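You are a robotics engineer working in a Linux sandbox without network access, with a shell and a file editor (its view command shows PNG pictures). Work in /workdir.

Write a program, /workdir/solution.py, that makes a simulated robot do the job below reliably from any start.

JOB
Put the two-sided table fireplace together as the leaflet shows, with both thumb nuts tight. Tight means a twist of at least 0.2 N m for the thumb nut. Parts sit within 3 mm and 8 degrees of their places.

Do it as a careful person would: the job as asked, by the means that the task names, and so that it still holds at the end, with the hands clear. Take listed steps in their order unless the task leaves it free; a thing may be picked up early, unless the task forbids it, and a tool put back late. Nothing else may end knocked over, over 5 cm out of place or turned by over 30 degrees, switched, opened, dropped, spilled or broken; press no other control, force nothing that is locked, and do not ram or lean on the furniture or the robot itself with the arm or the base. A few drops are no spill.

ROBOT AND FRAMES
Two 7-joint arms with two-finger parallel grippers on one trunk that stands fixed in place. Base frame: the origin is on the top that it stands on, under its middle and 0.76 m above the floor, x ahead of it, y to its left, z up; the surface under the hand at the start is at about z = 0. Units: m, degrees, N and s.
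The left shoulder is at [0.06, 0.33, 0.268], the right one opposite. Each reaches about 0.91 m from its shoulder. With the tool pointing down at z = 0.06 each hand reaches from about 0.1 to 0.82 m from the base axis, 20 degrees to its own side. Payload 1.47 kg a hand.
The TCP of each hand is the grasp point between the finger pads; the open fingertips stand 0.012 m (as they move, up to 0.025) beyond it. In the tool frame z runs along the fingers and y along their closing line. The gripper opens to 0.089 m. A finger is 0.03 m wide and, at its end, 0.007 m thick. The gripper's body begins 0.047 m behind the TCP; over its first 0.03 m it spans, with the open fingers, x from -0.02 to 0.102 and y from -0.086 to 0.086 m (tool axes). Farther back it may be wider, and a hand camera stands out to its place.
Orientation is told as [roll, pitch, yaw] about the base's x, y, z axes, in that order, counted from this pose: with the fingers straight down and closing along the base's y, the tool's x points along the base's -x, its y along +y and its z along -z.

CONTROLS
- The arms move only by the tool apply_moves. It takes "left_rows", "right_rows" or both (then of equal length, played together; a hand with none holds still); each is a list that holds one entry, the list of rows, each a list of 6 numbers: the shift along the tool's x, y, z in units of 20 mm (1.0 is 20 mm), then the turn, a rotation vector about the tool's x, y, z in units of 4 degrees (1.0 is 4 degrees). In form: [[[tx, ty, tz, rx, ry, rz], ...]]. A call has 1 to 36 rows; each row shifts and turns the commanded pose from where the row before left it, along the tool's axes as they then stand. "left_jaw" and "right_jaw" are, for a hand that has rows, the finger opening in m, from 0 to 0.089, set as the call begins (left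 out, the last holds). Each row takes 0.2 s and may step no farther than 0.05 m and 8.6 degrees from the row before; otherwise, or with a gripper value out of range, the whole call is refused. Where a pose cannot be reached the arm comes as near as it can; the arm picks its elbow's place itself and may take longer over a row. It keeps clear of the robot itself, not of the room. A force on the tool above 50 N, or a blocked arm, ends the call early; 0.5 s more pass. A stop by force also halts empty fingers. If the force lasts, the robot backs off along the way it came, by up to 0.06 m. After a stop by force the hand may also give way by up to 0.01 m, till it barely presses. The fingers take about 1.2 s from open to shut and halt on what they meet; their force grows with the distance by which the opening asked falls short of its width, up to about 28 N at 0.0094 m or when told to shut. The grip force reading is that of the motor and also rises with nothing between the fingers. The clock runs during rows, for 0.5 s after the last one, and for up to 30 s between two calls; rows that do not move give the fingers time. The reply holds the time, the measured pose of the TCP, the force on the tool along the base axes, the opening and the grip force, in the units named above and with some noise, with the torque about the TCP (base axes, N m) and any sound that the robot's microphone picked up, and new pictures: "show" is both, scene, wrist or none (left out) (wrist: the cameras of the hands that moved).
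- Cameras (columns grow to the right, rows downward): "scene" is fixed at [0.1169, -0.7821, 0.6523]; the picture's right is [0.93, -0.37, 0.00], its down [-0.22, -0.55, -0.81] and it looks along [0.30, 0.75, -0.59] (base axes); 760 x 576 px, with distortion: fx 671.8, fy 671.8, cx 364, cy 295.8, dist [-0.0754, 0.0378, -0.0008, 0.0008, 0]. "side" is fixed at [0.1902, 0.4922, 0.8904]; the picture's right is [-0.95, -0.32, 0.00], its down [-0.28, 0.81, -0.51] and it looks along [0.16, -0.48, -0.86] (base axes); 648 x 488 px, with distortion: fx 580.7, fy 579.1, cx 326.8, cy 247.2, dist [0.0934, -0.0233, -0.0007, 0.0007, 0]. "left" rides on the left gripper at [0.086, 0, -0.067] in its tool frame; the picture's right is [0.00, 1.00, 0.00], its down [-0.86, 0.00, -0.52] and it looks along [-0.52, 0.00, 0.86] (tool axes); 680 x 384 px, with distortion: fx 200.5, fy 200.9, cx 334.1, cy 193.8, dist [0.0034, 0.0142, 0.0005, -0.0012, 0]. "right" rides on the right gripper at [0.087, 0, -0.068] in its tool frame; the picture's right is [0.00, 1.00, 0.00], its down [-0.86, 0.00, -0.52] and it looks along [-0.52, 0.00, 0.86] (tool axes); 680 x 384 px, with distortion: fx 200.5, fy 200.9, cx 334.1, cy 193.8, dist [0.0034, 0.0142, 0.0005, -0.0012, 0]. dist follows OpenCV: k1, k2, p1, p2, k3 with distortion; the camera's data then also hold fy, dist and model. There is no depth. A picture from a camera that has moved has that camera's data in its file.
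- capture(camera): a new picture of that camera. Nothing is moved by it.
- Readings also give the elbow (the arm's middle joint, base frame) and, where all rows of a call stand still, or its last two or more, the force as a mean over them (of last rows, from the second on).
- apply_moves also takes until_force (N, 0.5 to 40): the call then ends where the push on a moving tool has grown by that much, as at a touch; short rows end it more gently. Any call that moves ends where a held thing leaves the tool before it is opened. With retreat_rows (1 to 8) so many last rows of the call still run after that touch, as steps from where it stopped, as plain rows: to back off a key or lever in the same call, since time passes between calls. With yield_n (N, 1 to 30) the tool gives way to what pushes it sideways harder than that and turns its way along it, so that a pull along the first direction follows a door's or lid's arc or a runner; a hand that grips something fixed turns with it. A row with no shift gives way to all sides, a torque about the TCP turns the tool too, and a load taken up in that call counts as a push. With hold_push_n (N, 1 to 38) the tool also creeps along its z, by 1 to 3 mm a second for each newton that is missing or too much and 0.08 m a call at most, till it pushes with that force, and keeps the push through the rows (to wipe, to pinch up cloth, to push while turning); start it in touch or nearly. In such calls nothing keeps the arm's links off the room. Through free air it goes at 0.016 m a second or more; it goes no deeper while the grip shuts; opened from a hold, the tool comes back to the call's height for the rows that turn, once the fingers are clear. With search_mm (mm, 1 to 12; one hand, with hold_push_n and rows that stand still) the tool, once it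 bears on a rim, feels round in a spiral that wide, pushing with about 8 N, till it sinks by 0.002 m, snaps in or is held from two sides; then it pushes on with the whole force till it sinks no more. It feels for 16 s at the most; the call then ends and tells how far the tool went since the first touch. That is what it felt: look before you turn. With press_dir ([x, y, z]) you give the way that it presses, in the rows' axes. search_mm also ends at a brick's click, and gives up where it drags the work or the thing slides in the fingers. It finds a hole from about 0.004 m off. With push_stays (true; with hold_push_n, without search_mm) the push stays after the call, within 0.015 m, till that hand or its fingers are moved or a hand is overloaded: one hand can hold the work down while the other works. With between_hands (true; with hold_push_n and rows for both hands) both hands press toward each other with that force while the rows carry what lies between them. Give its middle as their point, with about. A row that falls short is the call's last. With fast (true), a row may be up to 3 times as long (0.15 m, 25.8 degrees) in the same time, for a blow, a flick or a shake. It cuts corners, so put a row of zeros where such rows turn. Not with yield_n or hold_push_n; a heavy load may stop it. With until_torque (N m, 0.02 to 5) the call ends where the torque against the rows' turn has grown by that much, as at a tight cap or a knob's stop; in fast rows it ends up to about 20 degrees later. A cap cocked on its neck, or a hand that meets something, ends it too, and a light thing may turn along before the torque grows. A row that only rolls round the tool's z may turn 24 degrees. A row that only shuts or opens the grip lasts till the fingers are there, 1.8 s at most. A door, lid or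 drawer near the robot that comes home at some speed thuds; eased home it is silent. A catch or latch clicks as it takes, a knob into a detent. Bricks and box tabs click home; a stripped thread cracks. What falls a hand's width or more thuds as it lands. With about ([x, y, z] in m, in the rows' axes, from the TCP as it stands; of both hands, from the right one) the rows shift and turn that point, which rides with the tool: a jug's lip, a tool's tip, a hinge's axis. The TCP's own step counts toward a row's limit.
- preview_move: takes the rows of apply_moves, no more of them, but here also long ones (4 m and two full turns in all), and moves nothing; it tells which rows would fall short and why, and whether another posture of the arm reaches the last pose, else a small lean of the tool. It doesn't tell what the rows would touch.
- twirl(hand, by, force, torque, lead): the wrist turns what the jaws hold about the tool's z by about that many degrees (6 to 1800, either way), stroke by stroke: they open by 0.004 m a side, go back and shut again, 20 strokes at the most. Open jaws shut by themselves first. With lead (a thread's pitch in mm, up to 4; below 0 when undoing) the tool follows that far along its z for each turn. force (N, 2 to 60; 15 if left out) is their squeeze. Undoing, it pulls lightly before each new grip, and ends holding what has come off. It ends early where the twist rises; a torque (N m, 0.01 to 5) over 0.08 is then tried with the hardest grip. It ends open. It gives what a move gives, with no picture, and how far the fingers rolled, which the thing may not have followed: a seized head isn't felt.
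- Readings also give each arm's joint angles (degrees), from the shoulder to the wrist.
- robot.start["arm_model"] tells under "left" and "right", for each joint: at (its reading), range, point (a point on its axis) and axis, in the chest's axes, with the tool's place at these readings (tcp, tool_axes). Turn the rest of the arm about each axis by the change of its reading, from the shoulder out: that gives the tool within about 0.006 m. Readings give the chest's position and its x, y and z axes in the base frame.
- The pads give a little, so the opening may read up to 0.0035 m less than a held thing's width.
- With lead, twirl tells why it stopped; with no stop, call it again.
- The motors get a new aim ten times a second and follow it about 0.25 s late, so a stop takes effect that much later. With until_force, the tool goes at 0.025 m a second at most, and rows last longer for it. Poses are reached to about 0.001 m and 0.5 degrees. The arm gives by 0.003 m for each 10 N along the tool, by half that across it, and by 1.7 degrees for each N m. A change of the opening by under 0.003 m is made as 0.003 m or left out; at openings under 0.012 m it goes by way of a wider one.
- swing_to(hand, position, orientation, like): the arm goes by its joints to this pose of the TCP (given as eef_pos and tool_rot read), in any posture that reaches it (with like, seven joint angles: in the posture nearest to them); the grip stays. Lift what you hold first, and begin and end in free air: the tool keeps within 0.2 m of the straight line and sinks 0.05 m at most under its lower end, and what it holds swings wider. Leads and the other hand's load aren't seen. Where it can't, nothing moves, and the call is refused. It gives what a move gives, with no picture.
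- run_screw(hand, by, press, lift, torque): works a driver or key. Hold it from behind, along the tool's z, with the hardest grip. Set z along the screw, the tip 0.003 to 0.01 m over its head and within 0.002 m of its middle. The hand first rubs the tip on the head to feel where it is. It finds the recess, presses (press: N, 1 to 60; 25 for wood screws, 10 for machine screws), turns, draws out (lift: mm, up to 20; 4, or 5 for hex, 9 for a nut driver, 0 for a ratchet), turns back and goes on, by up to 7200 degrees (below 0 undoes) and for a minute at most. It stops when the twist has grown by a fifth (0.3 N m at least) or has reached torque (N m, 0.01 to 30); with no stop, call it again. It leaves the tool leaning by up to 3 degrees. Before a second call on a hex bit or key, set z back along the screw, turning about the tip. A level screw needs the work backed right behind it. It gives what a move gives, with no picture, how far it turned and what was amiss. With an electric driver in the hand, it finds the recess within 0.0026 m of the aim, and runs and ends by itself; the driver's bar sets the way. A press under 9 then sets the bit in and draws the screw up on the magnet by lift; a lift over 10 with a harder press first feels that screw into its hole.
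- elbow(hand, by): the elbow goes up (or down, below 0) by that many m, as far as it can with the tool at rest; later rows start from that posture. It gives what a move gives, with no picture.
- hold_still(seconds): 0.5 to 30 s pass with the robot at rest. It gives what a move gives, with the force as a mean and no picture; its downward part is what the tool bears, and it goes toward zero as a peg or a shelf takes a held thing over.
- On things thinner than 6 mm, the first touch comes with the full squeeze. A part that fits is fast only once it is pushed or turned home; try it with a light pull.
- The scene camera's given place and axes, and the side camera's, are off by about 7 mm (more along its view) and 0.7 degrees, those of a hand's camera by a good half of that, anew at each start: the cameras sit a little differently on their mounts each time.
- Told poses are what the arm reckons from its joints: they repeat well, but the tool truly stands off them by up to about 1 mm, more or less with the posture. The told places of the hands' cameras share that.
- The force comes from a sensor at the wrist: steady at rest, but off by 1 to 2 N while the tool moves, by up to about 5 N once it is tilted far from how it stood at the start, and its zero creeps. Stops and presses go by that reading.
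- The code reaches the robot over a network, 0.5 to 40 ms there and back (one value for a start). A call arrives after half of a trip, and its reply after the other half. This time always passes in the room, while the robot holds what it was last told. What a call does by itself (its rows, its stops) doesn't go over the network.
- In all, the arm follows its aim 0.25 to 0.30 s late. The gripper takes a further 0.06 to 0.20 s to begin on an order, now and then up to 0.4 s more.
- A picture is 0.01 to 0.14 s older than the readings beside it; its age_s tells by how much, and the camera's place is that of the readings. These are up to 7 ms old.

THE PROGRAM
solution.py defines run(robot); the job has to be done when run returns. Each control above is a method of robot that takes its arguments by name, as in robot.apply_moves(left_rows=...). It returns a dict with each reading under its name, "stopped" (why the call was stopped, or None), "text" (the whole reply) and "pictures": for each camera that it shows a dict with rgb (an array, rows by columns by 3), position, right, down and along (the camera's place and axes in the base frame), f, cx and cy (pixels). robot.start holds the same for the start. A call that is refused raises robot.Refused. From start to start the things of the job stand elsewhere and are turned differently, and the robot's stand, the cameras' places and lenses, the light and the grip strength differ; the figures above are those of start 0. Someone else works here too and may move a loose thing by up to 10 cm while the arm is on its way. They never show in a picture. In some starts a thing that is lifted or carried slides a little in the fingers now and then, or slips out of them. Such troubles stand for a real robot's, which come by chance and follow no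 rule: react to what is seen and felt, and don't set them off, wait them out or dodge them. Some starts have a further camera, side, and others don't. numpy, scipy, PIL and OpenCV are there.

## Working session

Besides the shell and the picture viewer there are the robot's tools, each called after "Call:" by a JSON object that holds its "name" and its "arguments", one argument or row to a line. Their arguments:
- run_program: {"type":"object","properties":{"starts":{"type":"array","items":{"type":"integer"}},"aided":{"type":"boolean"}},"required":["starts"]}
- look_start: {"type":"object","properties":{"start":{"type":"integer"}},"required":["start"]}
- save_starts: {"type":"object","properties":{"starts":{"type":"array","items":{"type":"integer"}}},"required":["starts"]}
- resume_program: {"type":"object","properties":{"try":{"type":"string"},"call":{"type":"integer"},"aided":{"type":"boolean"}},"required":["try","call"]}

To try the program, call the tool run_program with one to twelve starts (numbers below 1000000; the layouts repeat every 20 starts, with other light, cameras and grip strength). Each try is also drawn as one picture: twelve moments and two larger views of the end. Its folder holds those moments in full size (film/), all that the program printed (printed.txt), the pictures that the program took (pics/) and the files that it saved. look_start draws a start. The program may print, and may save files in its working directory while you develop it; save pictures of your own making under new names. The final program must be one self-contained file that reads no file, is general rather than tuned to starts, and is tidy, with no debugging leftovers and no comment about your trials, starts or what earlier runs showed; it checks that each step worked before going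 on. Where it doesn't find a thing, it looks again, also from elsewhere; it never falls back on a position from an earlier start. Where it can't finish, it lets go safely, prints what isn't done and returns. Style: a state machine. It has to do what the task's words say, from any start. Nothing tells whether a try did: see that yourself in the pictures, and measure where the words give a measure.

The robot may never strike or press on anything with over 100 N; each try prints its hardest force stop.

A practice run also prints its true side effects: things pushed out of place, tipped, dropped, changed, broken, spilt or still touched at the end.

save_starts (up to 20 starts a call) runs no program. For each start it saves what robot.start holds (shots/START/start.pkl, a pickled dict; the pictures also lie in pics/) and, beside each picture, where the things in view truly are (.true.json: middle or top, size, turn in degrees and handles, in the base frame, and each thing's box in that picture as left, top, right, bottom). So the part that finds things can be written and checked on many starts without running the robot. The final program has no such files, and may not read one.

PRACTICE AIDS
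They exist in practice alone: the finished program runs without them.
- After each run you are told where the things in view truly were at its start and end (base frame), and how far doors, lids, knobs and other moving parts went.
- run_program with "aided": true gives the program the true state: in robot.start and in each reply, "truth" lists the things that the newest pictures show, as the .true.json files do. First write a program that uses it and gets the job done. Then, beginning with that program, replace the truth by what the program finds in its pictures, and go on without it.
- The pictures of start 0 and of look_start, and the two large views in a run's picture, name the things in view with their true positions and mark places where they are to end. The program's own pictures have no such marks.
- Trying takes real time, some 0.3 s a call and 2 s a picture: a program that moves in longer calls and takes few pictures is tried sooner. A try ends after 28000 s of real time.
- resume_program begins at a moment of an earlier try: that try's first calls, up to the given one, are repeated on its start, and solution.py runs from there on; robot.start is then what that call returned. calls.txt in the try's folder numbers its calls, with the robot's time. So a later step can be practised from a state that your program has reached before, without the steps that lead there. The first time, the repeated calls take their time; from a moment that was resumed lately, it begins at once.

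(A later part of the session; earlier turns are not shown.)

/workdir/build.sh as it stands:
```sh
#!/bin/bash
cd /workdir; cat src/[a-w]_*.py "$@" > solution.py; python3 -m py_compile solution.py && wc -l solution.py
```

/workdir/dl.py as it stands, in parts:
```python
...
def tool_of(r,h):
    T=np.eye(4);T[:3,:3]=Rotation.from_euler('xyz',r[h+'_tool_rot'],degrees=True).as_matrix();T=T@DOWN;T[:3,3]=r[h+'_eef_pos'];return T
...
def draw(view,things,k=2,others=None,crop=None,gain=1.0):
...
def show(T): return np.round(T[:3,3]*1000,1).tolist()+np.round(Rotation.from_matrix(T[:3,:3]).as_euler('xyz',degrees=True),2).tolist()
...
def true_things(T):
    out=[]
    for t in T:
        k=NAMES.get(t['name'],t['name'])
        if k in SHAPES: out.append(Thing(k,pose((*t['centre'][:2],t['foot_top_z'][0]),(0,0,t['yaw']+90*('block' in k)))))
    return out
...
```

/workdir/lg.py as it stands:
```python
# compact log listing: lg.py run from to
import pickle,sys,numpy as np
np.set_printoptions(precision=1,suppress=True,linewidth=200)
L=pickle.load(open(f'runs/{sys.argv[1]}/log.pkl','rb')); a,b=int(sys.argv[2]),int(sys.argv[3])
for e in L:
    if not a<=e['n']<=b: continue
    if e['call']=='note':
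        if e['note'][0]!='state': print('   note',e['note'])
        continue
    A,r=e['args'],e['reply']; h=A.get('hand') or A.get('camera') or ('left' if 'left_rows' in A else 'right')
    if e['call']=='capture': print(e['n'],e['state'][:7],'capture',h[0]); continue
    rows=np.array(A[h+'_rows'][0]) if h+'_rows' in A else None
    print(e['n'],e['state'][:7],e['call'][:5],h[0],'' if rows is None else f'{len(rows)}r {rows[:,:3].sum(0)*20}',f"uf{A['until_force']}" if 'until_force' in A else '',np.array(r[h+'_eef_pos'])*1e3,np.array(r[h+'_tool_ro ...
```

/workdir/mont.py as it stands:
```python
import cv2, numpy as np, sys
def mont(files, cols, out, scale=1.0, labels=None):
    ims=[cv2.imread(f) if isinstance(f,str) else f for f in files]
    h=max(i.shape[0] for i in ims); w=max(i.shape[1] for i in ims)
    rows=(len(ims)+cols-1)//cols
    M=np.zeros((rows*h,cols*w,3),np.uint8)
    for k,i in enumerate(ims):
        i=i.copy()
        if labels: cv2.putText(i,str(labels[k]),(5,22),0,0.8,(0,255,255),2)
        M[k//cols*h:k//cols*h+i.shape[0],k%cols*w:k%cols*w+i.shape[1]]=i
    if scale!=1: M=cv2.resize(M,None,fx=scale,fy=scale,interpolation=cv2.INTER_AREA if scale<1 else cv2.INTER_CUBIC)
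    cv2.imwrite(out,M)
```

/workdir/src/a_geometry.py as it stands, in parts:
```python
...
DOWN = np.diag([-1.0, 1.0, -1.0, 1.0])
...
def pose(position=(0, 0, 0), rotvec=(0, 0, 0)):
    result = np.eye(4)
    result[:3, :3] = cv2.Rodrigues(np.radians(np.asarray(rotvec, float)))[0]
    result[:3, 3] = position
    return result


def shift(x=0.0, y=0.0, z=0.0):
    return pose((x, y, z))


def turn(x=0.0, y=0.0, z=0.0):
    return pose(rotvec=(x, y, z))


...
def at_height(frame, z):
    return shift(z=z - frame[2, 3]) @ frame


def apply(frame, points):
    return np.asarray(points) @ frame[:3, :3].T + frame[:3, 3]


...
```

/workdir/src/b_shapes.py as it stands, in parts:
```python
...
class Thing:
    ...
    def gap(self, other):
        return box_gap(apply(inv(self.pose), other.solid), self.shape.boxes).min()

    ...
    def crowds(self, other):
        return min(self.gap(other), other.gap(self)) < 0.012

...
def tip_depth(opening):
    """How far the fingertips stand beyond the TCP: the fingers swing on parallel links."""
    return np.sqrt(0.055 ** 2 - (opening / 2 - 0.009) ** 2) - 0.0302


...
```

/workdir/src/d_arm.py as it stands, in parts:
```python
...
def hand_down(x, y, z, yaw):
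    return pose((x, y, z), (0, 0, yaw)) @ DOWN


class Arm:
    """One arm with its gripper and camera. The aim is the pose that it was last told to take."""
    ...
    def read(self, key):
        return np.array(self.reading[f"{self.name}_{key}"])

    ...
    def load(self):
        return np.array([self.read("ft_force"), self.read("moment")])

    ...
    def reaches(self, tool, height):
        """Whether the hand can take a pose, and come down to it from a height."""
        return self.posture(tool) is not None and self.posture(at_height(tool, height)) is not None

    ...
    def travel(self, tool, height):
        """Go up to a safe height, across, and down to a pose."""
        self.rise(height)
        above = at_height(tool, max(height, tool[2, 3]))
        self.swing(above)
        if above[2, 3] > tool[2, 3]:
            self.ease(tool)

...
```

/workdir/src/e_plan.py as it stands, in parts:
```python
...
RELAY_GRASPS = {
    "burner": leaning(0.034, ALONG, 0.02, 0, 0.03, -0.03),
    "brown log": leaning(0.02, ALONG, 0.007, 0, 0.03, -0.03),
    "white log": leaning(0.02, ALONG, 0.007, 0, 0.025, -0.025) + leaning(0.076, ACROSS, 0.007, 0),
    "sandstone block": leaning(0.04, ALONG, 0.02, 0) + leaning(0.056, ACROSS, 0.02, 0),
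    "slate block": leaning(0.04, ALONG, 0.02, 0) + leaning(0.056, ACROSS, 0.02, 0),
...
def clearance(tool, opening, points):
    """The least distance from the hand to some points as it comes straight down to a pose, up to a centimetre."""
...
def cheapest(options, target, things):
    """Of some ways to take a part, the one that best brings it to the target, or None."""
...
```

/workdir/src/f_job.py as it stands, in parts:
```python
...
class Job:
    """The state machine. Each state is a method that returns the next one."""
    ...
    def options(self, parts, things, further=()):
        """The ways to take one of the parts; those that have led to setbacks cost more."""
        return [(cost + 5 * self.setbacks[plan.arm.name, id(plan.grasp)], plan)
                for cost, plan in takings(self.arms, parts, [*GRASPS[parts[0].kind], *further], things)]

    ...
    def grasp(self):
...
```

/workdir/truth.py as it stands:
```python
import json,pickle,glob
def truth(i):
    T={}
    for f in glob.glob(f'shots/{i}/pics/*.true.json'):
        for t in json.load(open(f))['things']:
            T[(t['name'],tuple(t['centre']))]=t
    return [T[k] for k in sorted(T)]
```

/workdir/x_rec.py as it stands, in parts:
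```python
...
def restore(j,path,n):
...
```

Call:
{"name": "run_program", "arguments": {
  "starts": [12,2,4,6,7,8]
}}

```text
start 12: the program ran to its end; ended at 1250 s after 494 calls; force stops 0; side effects: none; picture: runs/014_start12/film.png
truly, at the start (base frame, m): burner middle [0.458, 0.133, 0.035], turned -88.0 degrees; brown log middle [0.516, 0.133, 0.014], turned -92.0 degrees; white log middle [0.295, -0.32, 0.014], turned 0.0 degrees; sandstone block middle [0.258, 0.205, 0.023], turned -174.0 degrees; sandstone block middle [0.4, 0.085, 0.023], turned -1.0 degrees; slate block middle [0.26, 0.085, 0.023], turned 0.0 degrees; slate block middle [0.325, 0.208, 0.023], turned 0.0 degrees; sandstone block middle [0.4, 0.181, 0.023], turned 2.0 degrees; sandstone block middle [0.33, 0.085, 0.023], turned 3.0 degrees; glass pane middle [0.465, -0.315, 0.066], turned 0.0 degrees; glass pane middle [0.465, -0.357, 0.066], turned 0.0 degrees; fireplace hood middle [0.39, -0.455, 0.029], turned 0.0 degrees; thumb nut middle [0.262, -0.369, 0.013], turned 90.0 degrees; thumb nut middle [0.332, -0.369, 0.013], turned 90.0 degrees; fireplace plinth middle [0.42, -0.135, 0.078], turned -90.0 degrees; kettle lid middle [0.534, 0.346, 0.215], turned to -0.0 degrees (shut 0.0, open 82.0)
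truly, at the end (base frame, m): burner middle [0.42, -0.134, 0.05], turned -90.0 degrees; brown log middle [0.421, -0.133, 0.059], turned -90.0 degrees; white log middle [0.421, -0.134, 0.077], turned -90.0 degrees; sandstone block middle [0.421, -0.035, 0.126], turned -91.0 degrees; sandstone block middle [0.419, -0.234, 0.054], turned 90.0 degrees; slate block middle [0.42, -0.234, 0.09], turned 90.0 degrees; slate block middle [0.421, -0.035, 0.09], turned 90.0 degrees; sandstone block middle [0.42, -0.035, 0.054], turned 90.0 degrees; sandstone block middle [0.419, -0.234, 0.126], turned 90.0 degrees; glass pane middle [0.378, -0.134, 0.081], turned 90.0 degrees; glass pane middle [0.46, -0.135, 0.081], turned 90.0 degrees; fireplace hood middle [0.42, -0.134, 0.168], turned -90.0 degrees; thumb nut middle [0.42, -0.035, 0.156], turned 138.0 degrees; thumb nut middle [0.42, -0.235, 0.156], turned -164.0 degrees; kettle lid middle [0.534, 0.346, 0.215], turned to -0.0 degrees (shut 0.0, open 82.0); water jug middle [0.29, 0.42, 0.105], turned 110.0 degrees
truly, parts that move: kettle lid turns from 0 (shut) to 82 (open) degrees: -0 at the start, -0 to -0 on the way, -0 at the end
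The fireplace is put together and both nuts are tight.

start 2: the program ran to its end; ended at 905 s after 455 calls; force stops 0; side effects: none; picture: runs/014_start2/film.png
truly, at the start (base frame, m): burner middle [0.403, 0.226, 0.035], turned -89.0 degrees; brown log middle [0.461, 0.225, 0.014], turned -93.0 degrees; white log middle [0.245, -0.22, 0.014], turned 0.0 degrees; sandstone block middle [0.207, 0.279, 0.023], turned -3.0 degrees; sandstone block middle [0.343, 0.205, 0.023], turned 86.0 degrees; slate block middle [0.204, 0.183, 0.023], turned -1.0 degrees; slate block middle [0.277, 0.277, 0.023], turned 0.0 degrees; sandstone block middle [0.347, 0.276, 0.023], turned 1.0 degrees; sandstone block middle [0.274, 0.181, 0.023], turned 2.0 degrees; glass pane middle [0.415, -0.216, 0.066], turned 0.0 degrees; glass pane middle [0.415, -0.258, 0.066], turned 0.0 degrees; fireplace hood middle [0.34, -0.355, 0.029], turned 0.0 degrees; thumb nut middle [0.203, -0.279, 0.013], turned 112.0 degrees; thumb nut middle [0.278, -0.257, 0.013], turned -97.0 degrees; kettle lid middle [0.484, 0.446, 0.215], turned to -0.0 degrees (shut 0.0, open 82.0); fireplace plinth middle [0.37, -0.035, 0.078], turned -90.0 degrees
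truly, at the end (base frame, m): burner middle [0.371, -0.035, 0.05], turned -90.0 degrees; brown log middle [0.371, -0.035, 0.059], turned -90.0 degrees; white log middle [0.371, -0.035, 0.077], turned -90.0 degrees; sandstone block middle [0.207, 0.279, 0.023], turned -3.0 degrees; sandstone block middle [0.37, 0.065, 0.054], turned -90.0 degrees; slate block middle [0.37, 0.066, 0.09], turned 90.0 degrees; slate block middle [0.37, -0.134, 0.09], turned 90.0 degrees; sandstone block middle [0.37, -0.134, 0.054], turned 90.0 degrees; sandstone block middle [0.37, -0.136, 0.126], turned 90.0 degrees; glass pane middle [0.415, -0.215, 0.066], turned 0.0 degrees; glass pane middle [0.415, -0.257, 0.066], turned 0.0 degrees; fireplace hood middle [0.34, -0.355, 0.029], turned 0.0 degrees; thumb nut middle [0.203, -0.279, 0.013], turned 112.0 degrees; thumb nut middle [0.278, -0.257, 0.013], turned -97.0 degrees; water jug middle [0.24, 0.52, 0.105], turned 110.0 degrees; kettle middle [0.457, 0.453, 0.114], turned 165.0 degrees
truly, parts that move: kettle lid turns from 0 (shut) to 82 (open) degrees: -0 at the start, -0 to -0 on the way, -0 at the end
approach: the right arm refused a move: it found no way there; nothing moved
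  [325] step 8
approach: the right arm refused a move: it found no way there; nothing moved
  [340] step 8
approach: the right arm refused a move: it found no way there; nothing moved
  [355] step 8
approach: the right arm refused a move: it found no way there; nothing moved
  [370] step 8
approach: the right arm refused a move: it found no way there; nothing moved
  [385] step 8
approach: the right arm refused a move: it found no way there; nothing moved
  [400] step 8
approach: the right arm refused a move: it found no way there; nothing moved
  [415] step 8
approach: the right arm refused a move: it found no way there; nothing moved
  [430] step 8
approach: the right arm refused a move: it found no way there; nothing moved
Not done: place the sandstone block, place the glass pane, place the glass pane, place the hood, place the thumb nut, place the thumb nut

start 4: the program ran to its end; ended at 675 s after 371 calls; force stops 0; side effects: none; picture: runs/014_start4/film.png
truly, at the start (base frame, m): burner middle [0.406, 0.253, 0.035], turned 91.0 degrees; brown log middle [0.466, 0.233, 0.014], turned -92.0 degrees; white log middle [0.245, -0.22, 0.014], turned 0.0 degrees; sandstone block middle [0.21, 0.281, 0.023], turned -2.0 degrees; sandstone block middle [0.35, 0.185, 0.023], turned -1.0 degrees; slate block middle [0.21, 0.185, 0.023], turned 0.0 degrees; slate block middle [0.28, 0.281, 0.023], turned 1.0 degrees; sandstone block middle [0.35, 0.281, 0.023], turned 2.0 degrees; sandstone block middle [0.281, 0.197, 0.023], turned 0.0 degrees; glass pane middle [0.415, -0.216, 0.066], turned 0.0 degrees; glass pane middle [0.415, -0.258, 0.066], turned 0.0 degrees; fireplace hood middle [0.34, -0.355, 0.029], turned 0.0 degrees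; thumb nut middle [0.212, -0.269, 0.013], turned 90.0 degrees; thumb nut middle [0.282, -0.269, 0.013], turned 90.0 degrees; kettle lid middle [0.484, 0.446, 0.215], turned to -0.0 degrees (shut 0.0, open 82.0); leaflet middle [0.609, -0.018, 0.133], turned -91.0 degrees
truly, at the end (base frame, m): burner middle [0.371, -0.036, 0.05], turned 90.0 degrees; brown log middle [0.371, -0.035, 0.059], turned -90.0 degrees; white log middle [0.37, -0.036, 0.077], turned -90.0 degrees; sandstone block middle [0.21, 0.281, 0.023], turned -2.0 degrees; sandstone block middle [0.369, 0.065, 0.054], turned 90.0 degrees; slate block middle [0.371, 0.065, 0.09], turned 90.0 degrees; slate block middle [0.37, -0.135, 0.09], turned 90.0 degrees; sandstone block middle [0.37, -0.135, 0.054], turned 90.0 degrees; sandstone block middle [0.37, -0.134, 0.126], turned 90.0 degrees; glass pane middle [0.415, -0.215, 0.066], turned 0.0 degrees; glass pane middle [0.415, -0.257, 0.066], turned 0.0 degrees; fireplace hood middle [0.34, -0.355, 0.029], turned 0.0 degrees; thumb nut middle [0.212, -0.269, 0.013], turned 90.0 degrees; thumb nut middle [0.282, -0.269, 0.013], turned 90.0 degrees; water jug middle [0.24, 0.52, 0.105], turned 110.0 degrees; kettle middle [0.457, 0.453, 0.114], turned 165.0 degrees
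truly, parts that move: kettle lid turns from 0 (shut) to 82 (open) degrees: -0 at the start, -0 to -0 on the way, -0 at the end
approach: the right arm refused a move: it found no way there; nothing moved
  [340] step 8
approach: the right hand did not get where it was sent (None)
  [361] step 8
recover: the right hand did not get where it was sent (None)
  [362] step 8
recover: the right hand did not get where it was sent (None)
  [363] step 8
recover: the right hand did not get where it was sent (None)
  [364] step 8
recover: the right hand did not get where it was sent (None)
  [365] step 8
recover: the right hand did not get where it was sent (None)
  [366] step 8
recover: the right hand did not get where it was sent (None)
  [367] step 8
recover: the right hand did not get where it was sent (None)
finish: the right hand did not get where it was sent (None)
Not done: place the sandstone block, place the glass pane, place the glass pane, place the hood, place the thumb nut, place the thumb nut

start 6: the program ran to its end; ended at 1277 s after 517 calls; force stops 0; side effects: none; picture: runs/014_start6/film.png
truly, at the start (base frame, m): burner middle [0.45, 0.251, 0.035], turned -90.0 degrees; brown log middle [0.497, 0.278, 0.014], turned -92.0 degrees; white log middle [0.295, -0.17, 0.014], turned 0.0 degrees; sandstone block middle [0.241, 0.328, 0.023], turned -2.0 degrees; sandstone block middle [0.38, 0.231, 0.023], turned -1.0 degrees; slate block middle [0.239, 0.214, 0.023], turned -176.0 degrees; slate block middle [0.311, 0.328, 0.023], turned 1.0 degrees; sandstone block middle [0.381, 0.327, 0.023], turned 2.0 degrees; sandstone block middle [0.31, 0.232, 0.023], turned 3.0 degrees; glass pane middle [0.465, -0.165, 0.066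], turned 0.0 degrees; glass pane middle [0.465, -0.207, 0.066], turned 0.0 degrees; fireplace hood middle [0.39, -0.305, 0.029], turned 0.0 degrees; thumb nut middle [0.262, -0.219, 0.013], turned 90.0 degrees; thumb nut middle [0.332, -0.219, 0.013], turned 90.0 degrees; kettle lid middle [0.534, 0.496, 0.215], turned to -0.0 degrees (shut 0.0, open 82.0); kettle middle [0.507, 0.504, 0.114], turned 165.0 degrees
truly, at the end (base frame, m): burner middle [0.42, 0.015, 0.05], turned -89.0 degrees; brown log middle [0.42, 0.015, 0.059], turned -89.0 degrees; white log middle [0.42, 0.014, 0.077], turned 90.0 degrees; sandstone block middle [0.418, 0.115, 0.126], turned -89.0 degrees; sandstone block middle [0.418, 0.115, 0.054], turned 91.0 degrees; slate block middle [0.418, 0.116, 0.09], turned 91.0 degrees; slate block middle [0.42, -0.085, 0.09], turned 91.0 degrees; sandstone block middle [0.42, -0.084, 0.126], turned 90.0 degrees; sandstone block middle [0.419, -0.085, 0.054], turned 90.0 degrees; glass pane middle [0.379, 0.015, 0.081], turned -90.0 degrees; glass pane middle [0.459, 0.016, 0.081], turned -89.0 degrees; fireplace hood middle [0.419, 0.015, 0.168], turned -89.0 degrees; thumb nut middle [0.418, 0.115, 0.156], turned -180.0 degrees; thumb nut middle [0.42, -0.085, 0.156], turned 135.0 degrees; water jug middle [0.29, 0.57, 0.105], turned 110.0 degrees; poetry book middle [0.35, -0.56, 0.033], turned 85.0 degrees
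truly, parts that move: kettle lid turns from 0 (shut) to 82 (open) degrees: -0 at the start, -0 to -0 on the way, -0 at the end
The fireplace is put together and both nuts are tight.

start 7: the program ran to its end; ended at 627 s after 336 calls; force stops 0; side effects: none; picture: runs/014_start7/film.png
truly, at the start (base frame, m): burner middle [0.408, 0.233, 0.035], turned -88.0 degrees; brown log middle [0.464, 0.264, 0.014], turned 77.0 degrees; white log middle [0.245, -0.22, 0.014], turned 0.0 degrees; sandstone block middle [0.21, 0.281, 0.023], turned -2.0 degrees; sandstone block middle [0.35, 0.185, 0.023], turned -1.0 degrees; slate block middle [0.213, 0.159, 0.023], turned -176.0 degrees; slate block middle [0.28, 0.281, 0.023], turned 1.0 degrees; sandstone block middle [0.35, 0.281, 0.023], turned 2.0 degrees; sandstone block middle [0.28, 0.185, 0.023], turned 3.0 degrees; glass pane middle [0.415, -0.215, 0.066], turned 0.0 degrees; glass pane middle [0.415, -0.257, 0.066], turned 0.0 degrees; fireplace hood middle [0.34, -0.355, 0.029], turned 0.0 degrees; thumb nut middle [0.212, -0.269, 0.013], turned 90.0 degrees; thumb nut middle [0.282, -0.269, 0.013], turned 90.0 degrees; kettle lid middle [0.484, 0.446, 0.215], turned to -0.0 degrees (shut 0.0, open 82.0); fireplace plinth middle [0.37, -0.035, 0.078], turned -90.0 degrees
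truly, at the end (base frame, m): burner middle [0.37, -0.034, 0.05], turned -90.0 degrees; brown log middle [0.37, -0.034, 0.059], turned 91.0 degrees; white log middle [0.37, -0.035, 0.077], turned -90.0 degrees; sandstone block middle [0.21, 0.281, 0.023], turned -2.0 degrees; sandstone block middle [0.37, 0.065, 0.054], turned 90.0 degrees; slate block middle [0.371, -0.135, 0.09], turned -90.0 degrees; slate block middle [0.37, 0.065, 0.09], turned 90.0 degrees; sandstone block middle [0.37, -0.134, 0.054], turned 90.0 degrees; sandstone block middle [0.371, -0.134, 0.126], turned 90.0 degrees; glass pane middle [0.415, -0.215, 0.066], turned 0.0 degrees; glass pane middle [0.415, -0.257, 0.066], turned 0.0 degrees; fireplace hood middle [0.34, -0.355, 0.029], turned 0.0 degrees; thumb nut middle [0.212, -0.269, 0.013], turned 90.0 degrees; thumb nut middle [0.282, -0.269, 0.013], turned 90.0 degrees; kettle lid middle [0.484, 0.446, 0.215], turned to -0.0 degrees (shut 0.0, open 82.0); water jug middle [0.24, 0.52, 0.105], turned 110.0 degrees
truly, parts that move: kettle lid turns from 0 (shut) to 82 (open) degrees: -0 at the start, -0 to -0 on the way, -0 at the end
approach: the right arm refused a move: it found no way there; nothing moved
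  [306] step 8
approach: the right hand did not get where it was sent (None)
  [326] step 8
recover: the right hand did not get where it was sent (None)
  [327] step 8
recover: the right hand did not get where it was sent (None)
  [328] step 8
recover: the right hand did not get where it was sent (None)
  [329] step 8
recover: the right hand did not get where it was sent (None)
  [330] step 8
recover: the right hand did not get where it was sent (None)
  [331] step 8
recover: the right hand did not get where it was sent (None)
  [332] step 8
recover: the right hand did not get where it was sent (None)
finish: the right hand did not get where it was sent (None)
Not done: place the sandstone block, place the glass pane, place the glass pane, place the hood, place the thumb nut, place the thumb nut

start 8: the program ran to its end; ended at 770 s after 217 calls; force stops 0; side effects: none; picture: runs/014_start8/film.png
truly, at the start (base frame, m): burner middle [0.462, 0.169, 0.035], turned -102.0 degrees; brown log middle [0.516, 0.183, 0.014], turned -92.0 degrees; white log middle [0.293, -0.272, 0.014], turned -2.0 degrees; sandstone block middle [0.26, 0.231, 0.023], turned -2.0 degrees; sandstone block middle [0.4, 0.135, 0.023], turned -1.0 degrees; slate block middle [0.26, 0.135, 0.023], turned 0.0 degrees; slate block middle [0.33, 0.231, 0.023], turned 1.0 degrees; sandstone block middle [0.4, 0.231, 0.023], turned 2.0 degrees; sandstone block middle [0.33, 0.135, 0.023], turned 3.0 degrees; glass pane middle [0.463, -0.274, 0.066], turned -2.0 degrees; glass pane middle [0.462, -0.316, 0.066], turned -2.0 degrees; fireplace hood middle [0.383, -0.41, 0.029], turned -2.0 degrees; thumb nut middle [0.258, -0.319, 0.013], turned 88.0 degrees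; thumb nut middle [0.328, -0.322, 0.013], turned 88.0 degrees; kettle lid middle [0.534, 0.396, 0.215], turned to -0.0 degrees (shut 0.0, open 82.0); fireplace plinth middle [0.42, -0.085, 0.078], turned -90.0 degrees
truly, at the end (base frame, m): burner middle [0.42, -0.085, 0.05], turned -90.0 degrees; brown log middle [0.443, 0.222, 0.014], turned -90.0 degrees; white log middle [0.293, -0.272, 0.014], turned -2.0 degrees; sandstone block middle [0.26, 0.231, 0.023], turned -2.0 degrees; sandstone block middle [0.4, 0.135, 0.023], turned -1.0 degrees; slate block middle [0.26, 0.135, 0.023], turned 0.0 degrees; slate block middle [0.33, 0.231, 0.023], turned 1.0 degrees; sandstone block middle [0.4, 0.231, 0.023], turned 2.0 degrees; sandstone block middle [0.33, 0.135, 0.023], turned 3.0 degrees; glass pane middle [0.463, -0.274, 0.066], turned -2.0 degrees; glass pane middle [0.462, -0.316, 0.066], turned -2.0 degrees; fireplace hood middle [0.383, -0.41, 0.029], turned -2.0 degrees; thumb nut middle [0.258, -0.319, 0.013], turned 88.0 degrees; thumb nut middle [0.328, -0.322, 0.013], turned 88.0 degrees; kettle lid middle [0.534, 0.396, 0.215], turned to -0.0 degrees (shut 0.0, open 82.0); water jug middle [0.29, 0.47, 0.105], turned 110.0 degrees
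truly, parts that move: kettle lid turns from 0 (shut) to 82 (open) degrees: -0 at the start, -0 to -0 on the way, -0 at the end
approach: the brown log is not where it was seen
  [77] step 1
choose: no way to take the brown log is clear
  [92] step 1
grasp: the fingers do not get down to the brown log
  [114] step 1
choose: no way to take the brown log is clear
  [129] step 1
grasp: the fingers do not get down to the brown log
  [151] step 1
choose: no way to take the brown log is clear
  [166] step 1
grasp: the fingers do not get down to the brown log
  [188] step 1
choose: no way to take the brown log is clear
  [203] step 1
choose: no way to take the brown log is clear
Not done: place the brown log, place the white log, place the sandstone block, place the sandstone block, place the slate block, place the slate block, place the sandstone block, place the sandstone block, place the glass pane, place the glass pane, place the hood, place the thumb nut, place the thumb nut
```

View /workdir/runs/014_start4/film.png

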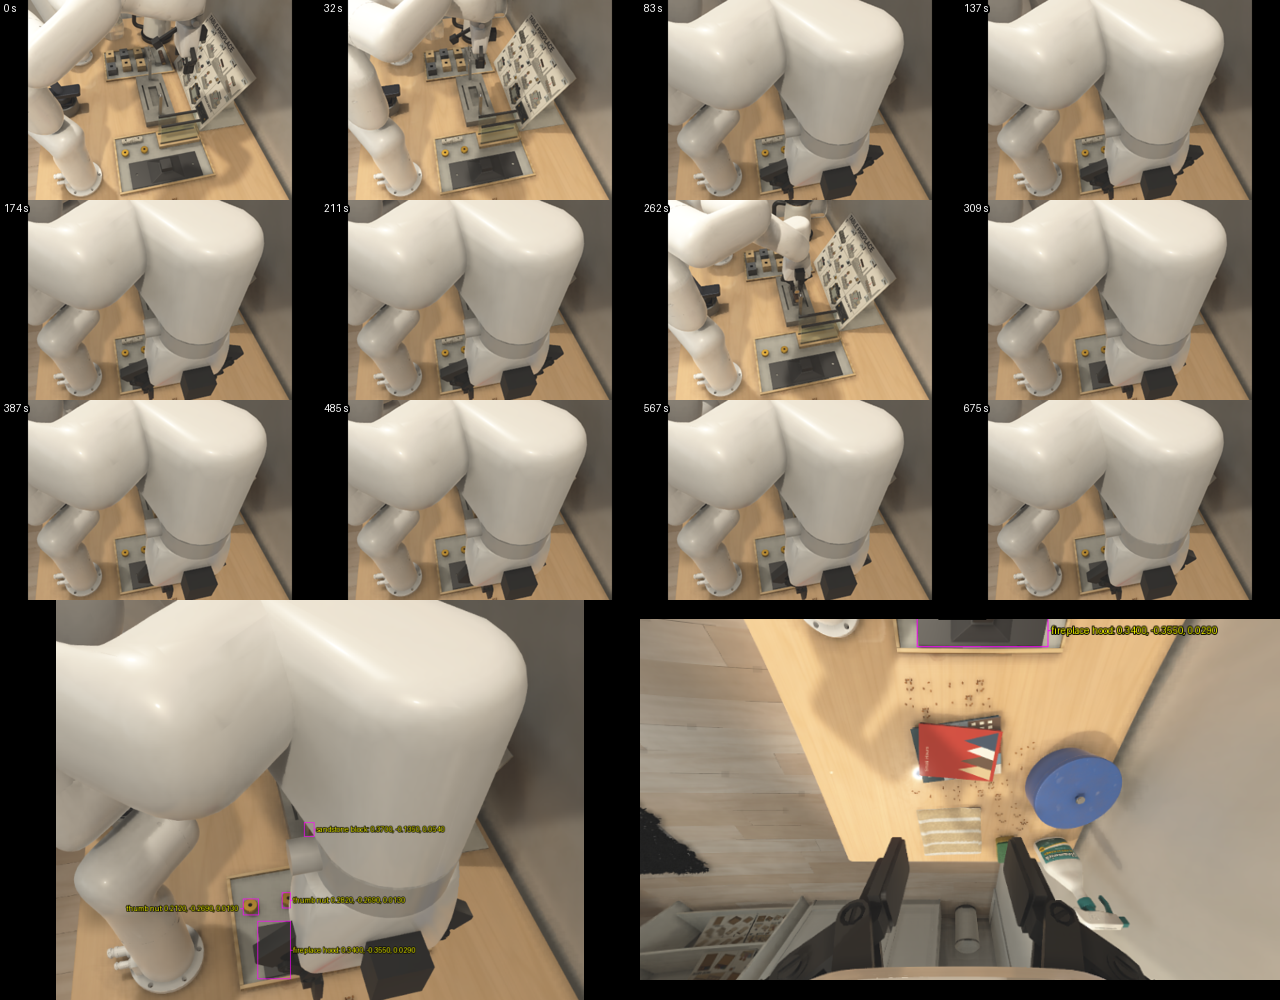

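```bash
cd /workdir; python3 lg.py 014_start4 336 341; python3 lg.py 014_start4 354 363; python3 - <<'EOF'
import pickle,numpy as np
L=pickle.load(open('/workdir/runs/014_start4/log.pkl','rb'))
for e in L:
    if e['call']!='note' and e['n'] in (339,340,355,356,357,358,359,360,361,362):
        r=e['reply']; print(e['n'],e['call'],{k:v for k,v in e['args'].items() if 'rows' not in k},r['right_joint angles'],r['right_elbow'],r['left_eef_pos'],r['left_elbow'])
EOF
sed -n '338,343p;358,364p' runs/014_start4/calls.txt | cut -c1-420
```

```text
336 verify apply l 1r [ -0.1   0.  -21.7]  [ 370.7 -135.1  204.1] [  0.   -0.3 180. ] F [-0.2  0.1 -0.3] w 47.3  
337 verify hold_ r   [ 291.6 -564.6  420.1] [  0.1  -0.1 -90.1] F [ 0.8  0.1 -0.1] w 47.3  
338 verify capture l
339 approac apply l 1r [ -0.2   0.  -25. ]  [ 370.1 -134.5  228.5] [  0.   -0.3 180. ] F [-0.2  0.3 -0.5] w 47.3  
340 approac swing l   [345.2 495.3 420.1] [-0.1  0.1 90. ] F [-0.1  0.   0.5] w 47.7  
341 recover apply r 1r [0. 0. 0.]  [ 291.5 -564.6  420.1] [  0.1  -0.1 -90.1] F [ 0.6  0.1 -0.1] w 47.3  
354 survey capture l
355 approac swing l   [345.3 495.2 420.6] [-0.3  0.1 90. ] F [-0.2 -0.5 -0.2] w 47.7  
356 approac swing r   [207.5 284.  205.3] [  0.4   0.  179.8] F [ 0.4 -0.1  0.1] w 47.3  
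357 approac apply r 1r [0. 0. 0.] uf4 [208.1 283.8 205.3] [ -0.1   0.1 179.8] F [0.3 0.  0.1] w 47.3  
358 approac hold_ r   [208.2 283.8 205.1] [  0.    0.1 179.8] F [0.6 0.  0.1] w 47.3  
359 approac capture r
360 approac apply r 1r [1.5 2.3 0. ]  [209.5 281.1 205.2] [  0.    0.1 178.3] F [0.4 0.2 0.1] w 68.5  
361 approac apply r 34r [  0.    0.  134.2] uf4 [209.7 281.7 195.7] [  0.    0.1 178.3] F [0.6 0.2 0.2] w 68.5  
362 recover apply r 1r [0. 0. 0.]  [209.7 281.7 195.7] [  0.    0.1 178.3] F [0.6 0.1 0.3] w 64.5  
363 recover apply r 1r [0. 0. 0.]  [209.7 281.7 195.7] [  0.    0.1 178.3] F [0.5 0.1 0.2] w 64.5  
339 apply_moves {} [-42.1, -25.8, -2.3, 109.9, -1.0, 95.7, -134.2] [-0.0009, -0.2782, 0.5548] [0.3701, -0.1345, 0.2285] [0.136, 0.217, 0.5329]
340 swing_to {'hand': 'left', 'position': [0.34553269201831405, 0.49536937178549145, 0.42], 'orientation': [0.0, 0.0, 90.0], 'like': [-30.054019237138164, -25.583733223769165, 0.0, 109.84433836702388, 0.0, 95.73939485674528, -120.05401923713816]} [-42.1, -25.8, -2.3, 109.9, -1.0, 95.7, -134.2] [-0.0009, -0.2782, 0.5548] [0.3452, 0.4953, 0.4201] [-0.0068, 0.2878, 0.5549]
355 swing_to {'hand': 'left', 'position': [0.34553269201831405, 0.49536937178549145, 0.42], 'orientation': [0.0, 0.0, 90.0], 'like': [-30.054019237138164, -25.583733223769165, 0.0, 109.84433836702388, 0.0, 95.73939485674528, -120.05401923713816]} [-41.9, -25.7, -2.5, 109.8, -0.9, 95.8, -134.1] [-0.001, -0.2781, 0.555] [0.3453, 0.4952, 0.4206] [-0.0081, 0.2883, 0.5552]
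356 swing_to {'hand': 'right', 'position': [0.2083279949681269, 0.2835859179214341, 0.20504512170344927], 'orientation': [-0.00012109218481021108, 7.995465480472674e-05, 179.90233994081146], 'like': [76.39912544701592, 33.43232014740889, 0.0, 74.55045256652227, 0.0, 72.01722728606883, 76.49678550620445]} [75.4, 34.0, 1.6, 73.6, -1.1, 72.9, 77.3] [0.111, -0.1289, 0.482] [0.3457, 0.4957, 0.4202] [-0.007, 0.2881, 0.5551]
357 apply_moves {'until_force': 4} [75.3, 33.5, 1.7, 74.4, -1.1, 72.0, 77.3] [0.111, -0.1311, 0.4831] [0.3458, 0.4954, 0.4202] [-0.007, 0.2881, 0.5551]
358 hold_still {'seconds': 0.5} [75.3, 33.5, 1.7, 74.4, -1.1, 72.0, 77.3] [0.111, -0.1311, 0.4831] [0.3458, 0.4954, 0.4202] [-0.007, 0.2881, 0.5551]
338 610.2 s capture
339 611.1 s apply_moves
340 615.3 s swing_to
341 616.1 s apply_moves
342 618.1 s swing_to
343 619.1 s hold_still
358 660.3 s hold_still
359 660.3 s capture
360 661.6 s apply_moves
361 662.9 s apply_moves
362 663.9 s apply_moves
363 664.6 s apply_moves
364 665.4 s apply_movesTraceback (most recent call last):
  File "<stdin>", line 5, in <module>
KeyError: 'right_joint angles'
```

```bash
cd /workdir && cat > t26.py <<'EOF'
exec(open('dl.py').read())
from truth import truth
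PL=pickle.load(open('v/plinths.pkl','rb'))
for s in range(20):
    T=true_things(truth(s)); out=[]
    for t in T:
        r=np.hypot(t.pose[0,3]-.06,abs(t.pose[1,3])-.33)
        if r<.225: out.append(f"{t.kind[:5]}({t.pose[0,3]*1e3:.0f},{t.pose[1,3]*1e3:.0f}) r{r*1e3:.0f}")
    print(s,show(PL[s])[:2],*out)
import glob,os
print('grasps used near a shoulder')
for f in sorted(glob.glob('runs/01[034]*/log.pkl')):
    L=pickle.load(open(f,'rb'))
    for e in L:
        if e['state']=='grasp' and e['call']=='apply_moves' and any(k.endswith('jaw') for k in e['args']):
            h='left' if 'left_rows' in e['args'] else 'right'; T=tool_of(e['reply'],h); r=np.hypot(T[0,3]-.06,abs(T[1,3])-.33)
            if r<.215:
                cam=apply(T,(.094,0,-.08)); print(f.split('/')[1],e['n'],h,np.round(T[:3,3]*1e3),'rot',e['reply'][h+'_tool_rot'],'r',round(r*1e3),'cam r',round(1e3*np.hypot(cam[0]-.06,abs(cam[1])-.33)))
EOF
python3 t26.py
```

```text
0 [420.0, -35.0] sands(260,281) r206
1 [370.0, -85.0] sands(194,225) r170 slate(194,152) r223 thumb(258,-296) r201 white(169,-232) r147
2 [370.0, -35.0] sands(207,279) r156 slate(204,183) r206 slate(277,277) r223 thumb(203,-279) r152 white(245,-220) r215
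3 [420.0, -85.0] sands(260,231) r223
4 [370.0, -35.0] sands(210,281) r158 slate(210,185) r209 thumb(212,-269) r164 white(245,-220) r215
5 [420.0, -85.0] sands(221,223) r193 thumb(262,-319) r202
6 [420.0, 15.0] sands(241,328) r181 slate(239,214) r213
7 [370.0, -35.0] sands(210,281) r158 thumb(212,-269) r164 white(245,-220) r215
8 [420.0, -85.0] sands(260,231) r223 thumb(258,-319) r198
9 [370.0, -35.0] sands(210,281) r158 slate(210,185) r209 slate(273,274) r220 thumb(212,-269) r164 white(245,-220) r215
10 [420.0, 65.0] sands(260,381) r206 slate(260,285) r205
11 [420.0, -85.0] sands(248,223) r216 thumb(258,-353) r199
12 [420.0, -135.0] thumb(262,-369) r206
13 [370.0, -35.0] sands(210,281) r158 slate(210,185) r209 slate(277,296) r220 thumb(212,-269) r164 white(245,-220) r215
14 [420.0, -35.0] sands(260,281) r206
15 [370.0, -35.0] sands(210,281) r158 slate(210,185) r209 slate(274,307) r215 thumb(212,-269) r164 white(245,-220) r215
16 [420.0, 15.0] sands(260,331) r200 slate(260,235) r221 thumb(241,-210) r217
17 [370.0, -35.0] sands(186,273) r138 slate(184,177) r197 slate(258,286) r203 thumb(212,-269) r164 white(245,-220) r215
18 [420.0, -85.0] sands(260,231) r223 thumb(262,-319) r202
19 [370.0, -35.0] sands(210,281) r158 slate(210,185) r209 thumb(212,-269) r164 white(245,-220) r215
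grasps used near a shoulder
010_start0 343 right [261. 280.  48.] rot [0.0, 0.2, 87.8] r 207 cam r 245
013_start11 151 left [ 268. -304.   36.] rot [-0.1, -0.1, 178.3] r 210 cam r 303
013_start11 538 right [ 260. -354.   34.] rot [-8.1, -0.1, -120.6] r 201 cam r 263
013_start5 461 right [221. 223.  47.] rot [-0.2, -0.1, 87.8] r 193 cam r 255
013_start5 622 right [ 262. -321.   34.] rot [-8.1, 0.0, -145.3] r 203 cam r 291
014_start12 466 right [ 261. -370.   34.] rot [-7.9, -0.1, -176.6] r 205 cam r 299
014_start2 110 left [ 220. -219.   35.] rot [-0.3, -0.1, 179.8] r 194 cam r 277
014_start2 262 right [205. 183.  47.] rot [0.1, 0.0, 88.5] r 206 cam r 280
014_start4 283 right [210. 186.  48.] rot [0.0, 0.1, 90.1] r 208 cam r 282
014_start6 309 right [240. 316.  45.] rot [0.1, -0.1, -92.2] r 181 cam r 201
```

```bash
cd /workdir && cat > t27.py <<'EOF'
# t27.py run snap : world at a snapshot
exec(open('dl.py').read()); exec(open('x_rec.py').read())
class R: pass
run=sys.argv[1]; R.start=pickle.load(open(f"shots/{int(run.split('start')[1])%20}/start.pkl",'rb'))
S=pickle.load(open(f'runs/{run}/snaps.pkl','rb')); print(list(S))
for n in map(int,sys.argv[2:]):
    j=Job(R); restore(j,f'runs/{run}/snaps.pkl',n)
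    print(n,[(t.kind[:5],*np.round(show(t.pose))[[0,1,2,5]].tolist()) for t in j.loose])
EOF
python3 t27.py 014_start8 92 129; python3 lg.py 014_start8 107 115
```

```text
[38, 70, 92, 105, 129, 142, 166, 179, 203, 216]
92 [('sands', 399.0, 230.0, 6.0, 92.0), ('glass', 463.0, -314.0, 6.0, 178.0), ('sands', 330.0, 134.0, 5.0, 93.0), ('sands', 399.0, 135.0, 6.0, 89.0), ('glass', 464.0, -272.0, 5.0, 178.0), ('hood', 382.0, -415.0, 6.0, 178.0), ('thumb', 258.0, -320.0, 4.0, -1.0), ('slate', 259.0, 136.0, 4.0, 91.0), ('thumb', 328.0, -323.0, 4.0, 23.0), ('slate', 330.0, 230.0, 7.0, 91.0), ('white', 294.0, -272.0, 6.0, 178.0), ('sands', 259.0, 231.0, 6.0, 88.0), ('brown', 442.0, 222.0, 6.0, 90.0)]
129 [('glass', 463.0, -314.0, 6.0, 178.0), ('sands', 399.0, 135.0, 6.0, 89.0), ('sands', 399.0, 231.0, 6.0, 92.0), ('glass', 464.0, -272.0, 6.0, 178.0), ('sands', 330.0, 134.0, 6.0, 93.0), ('hood', 381.0, -415.0, 4.0, 178.0), ('slate', 258.0, 137.0, 3.0, 90.0), ('thumb', 328.0, -322.0, 4.0, 31.0), ('thumb', 259.0, -320.0, 5.0, 4.0), ('slate', 329.0, 230.0, 6.0, 91.0), ('white', 294.0, -272.0, 6.0, 178.0), ('sands', 259.0, 231.0, 6.0, 88.0), ('brown', 442.0, 222.0, 6.0, 90.0)]
107 approac hold_ r   [ 258.3 -593.4  419.7] [  0.1   0.1 -90.1] F [-0.2 -0.2 -0.3] w 88.7  
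108 approac capture l
109 approac apply l 1r [0.5 0.1 0. ]  [445.8 252.1 204.6] [ 8.   0.1 90.2] F [0.  0.4 0.1] w 27.6  
110 approac apply l 35r [  0.  -20.2 144. ] uf4 [446.7 251.7  59.8] [ 8.   0.1 90.2] F [0.  0.5 0. ] w 27.6  
111 approac hold_ r   [ 258.3 -593.5  419.7] [  0.1   0.1 -90.1] F [ 0.  -0.3 -0.4] w 88.7  
112 approac capture l
113 grasp apply l 1r [-0.2 -0.  -0. ]  [446.6 251.8  59.7] [ 8.   0.1 90.2] F [ 0.2  0.6 -0.1] w 27.6  
114 grasp apply l 8r [ 0.  -3.2 22.8] uf3 [446.8 252.   54.2] [ 8.1  0.1 90.2] F [0.3 1.  1.2] w 27.6  the force on the tool changed 
115 recover apply l 1r [0. 0. 0.]  [446.8 251.9  54.2] [ 8.   0.1 90.2] F [0.4 1.  0.8] w 27.6  
```

```bash
cd /workdir && cat > t28.py <<'EOF'
# t28.py run n... : overlay of known things on captures -> v/m.png
exec(open('dl.py').read())
L,C=load(sys.argv[1]); ims=[]
for n in map(int,sys.argv[2:]):
    e=min(C,key=lambda e:abs(e['n']-n)); im=draw(e['view'],e['T'],2,gain=1.1); cv2.putText(im,f"{e['n']} {e['state']}",(5,25),0,.8,(0,255,255),2); ims.append(im)
cv2.imwrite('v/m.png',np.vstack(ims))
EOF
python3 t28.py 014_start8 77 112
```

```text
(no output)
```

View /workdir/v/m.png

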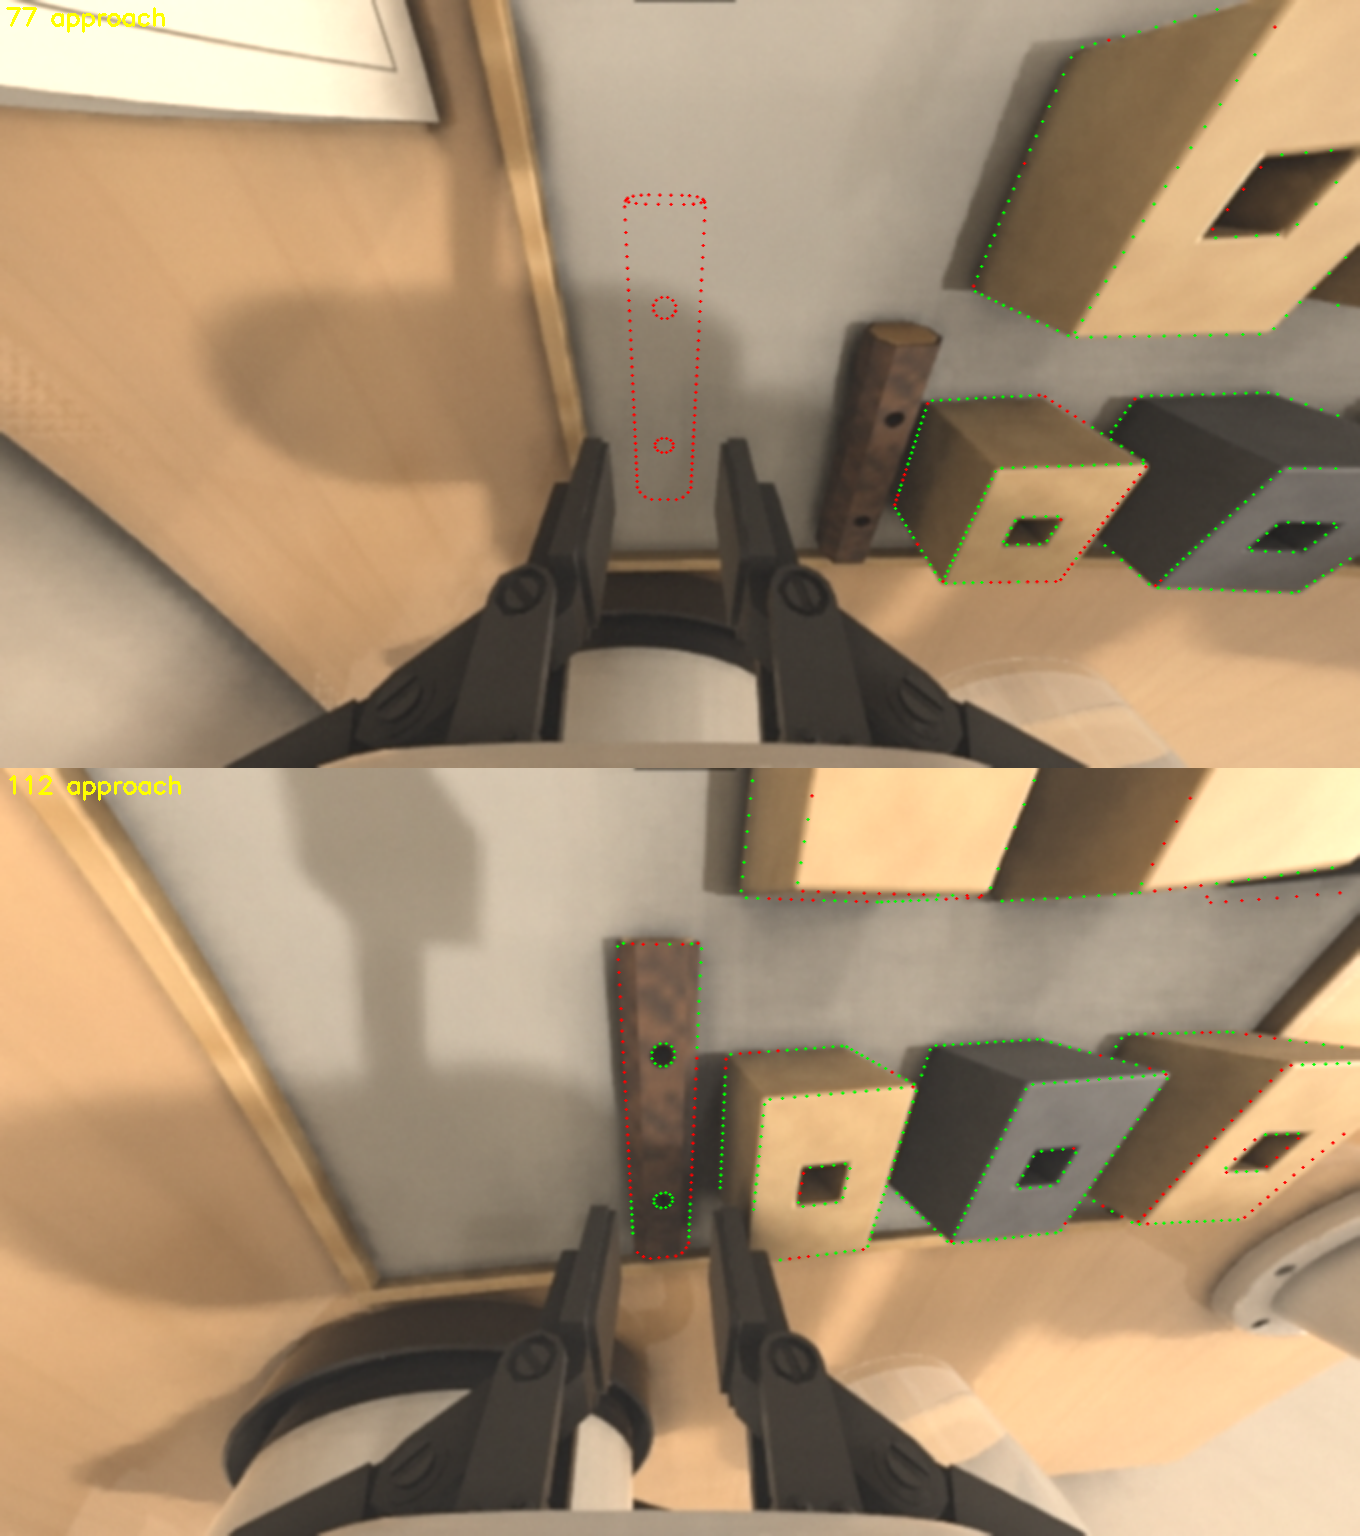

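```bash
cd /workdir && cat > t29.py <<'EOF'
exec(open('dl.py').read()); exec(open('x_rec.py').read())
class R: pass
run='014_start8'; R.start=pickle.load(open(f"shots/8/start.pkl",'rb'))
for n in (92,105):
    j=Job(R); restore(j,f'runs/{run}/snaps.pkl',n)
    log=[t for t in j.loose if t.kind=='brown log'][0]; blk=min((t for t in j.loose if t is not log),key=log.gap)
    print(n,show(log.pose),show(blk.pose),log.gap(blk))
    o=j.options([log],j.things,RELAY_GRASPS['brown log']); print(len(o))
    for c,p in o[:4]: print(round(c,1),p.arm.name,show(log.pose@p.grasp.take),p.opening,clearance(log.pose@p.grasp.take,p.opening,blk.solid))
    o=j.options([blk],j.things,RELAY_GRASPS[blk.kind]); print('block options',len(o))
    front=j.plinth.pose[:3,3]*(1,1,0)-.14*X
    for y in (0,.08,-.08):
        for yaw in (90,0):
            m=Thing(blk.kind,pose(front+y*Y,(0,0,yaw))); print(y,yaw,any(map(m.crowds,j.things)),bool(cheapest(o,m.pose,j.things)),end=' | ')
    print([ (t.kind,t.crowds(log)) for t in j.loose if log.gap(t)<.03])
EOF
python3 t29.py
```

```text
92 [442.0, 221.8, 6.1, -0.0, 0.0, 90.14] [399.1, 230.3, 6.4, 0.0, 0.0, 92.08] 0.012218259022289433
0
block options 57
0 90 False True | 0 0 False True | 0.08 90 False True | 0.08 0 False True | -0.08 90 False True | -0.08 0 False True | [('sandstone block', np.False_), ('sandstone block', np.False_), ('brown log', np.True_)]
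105 [442.3, 222.2, 5.0, -0.0, 0.0, 90.01] [399.1, 230.9, 5.3, 0.0, 0.0, 92.11] 0.012410994190779876
2
17.6 left [445.7, 252.2, 36.5, 172.0, -0.0, -89.99] 0.028 0.0006249775356542905
19.6 left [445.7, 252.2, 36.5, -172.0, 0.0, 90.01] 0.028 0.0006249775356542905
block options 57
0 90 False True | 0 0 False True | 0.08 90 False True | 0.08 0 False True | -0.08 90 False True | -0.08 0 False True | [('sandstone block', np.False_), ('sandstone block', np.False_), ('brown log', np.True_)]
```

```bash
cd /workdir && cat > x_near.py <<'EOF'
def run(robot):
    L,Rr=Arm(robot,'left'),Arm(robot,'right')
    Rr.travel(hand_down(.29,-.565,.42,-90),.3)
    def probe(arm,x,y,yaw,tilt,label):
        take=pose((x,y,.02),(0,0,yaw))@turn(y=tilt)@DOWN@shift(z=-tip_depth(.04))
        if not arm.reaches(take,.22): print(label,x,y,yaw,tilt,'no posture'); return
        try: arm.travel(at_height(take,.22),.22)
        except Trouble as e: print(label,x,y,yaw,tilt,e); arm.aim=arm.tool; return
        way=(take[:3,3]-arm.aim[:3,3])@arm.aim[:3,:3]/.02/10
        r=robot.preview_move(**{arm.name+'_rows':[[[*way.tolist(),0,0,0]]*10]})
        print(label,x,y,yaw,tilt,r['text'][:200].replace('\n',' '))
    for x,y,yaw,tilt in ((.21,.281,180,-22),(.21,.281,0,15),(.186,.273,180,-25),(.186,.273,0,25),(.17,.30,180,-30),(.15,.30,180,-35)):
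        probe(L,x,y,yaw,tilt,'own')
    L.travel(hand_down(.345,.495,.42,90),.3)
    for x,y,yaw in ((.22,.25,90),(.21,.24,90),(.24,.33,90),(.24,.33,180),(.23,.28,180),(.2,.2,90),(.2,.2,-90),(.17,.18,90)):
        probe(Rr,x,y,yaw,0,f'other r={np.hypot(x-.06,y-.33):.3f}')
EOF
./build.sh x_near.py
```

```text
1560 solution.py
```

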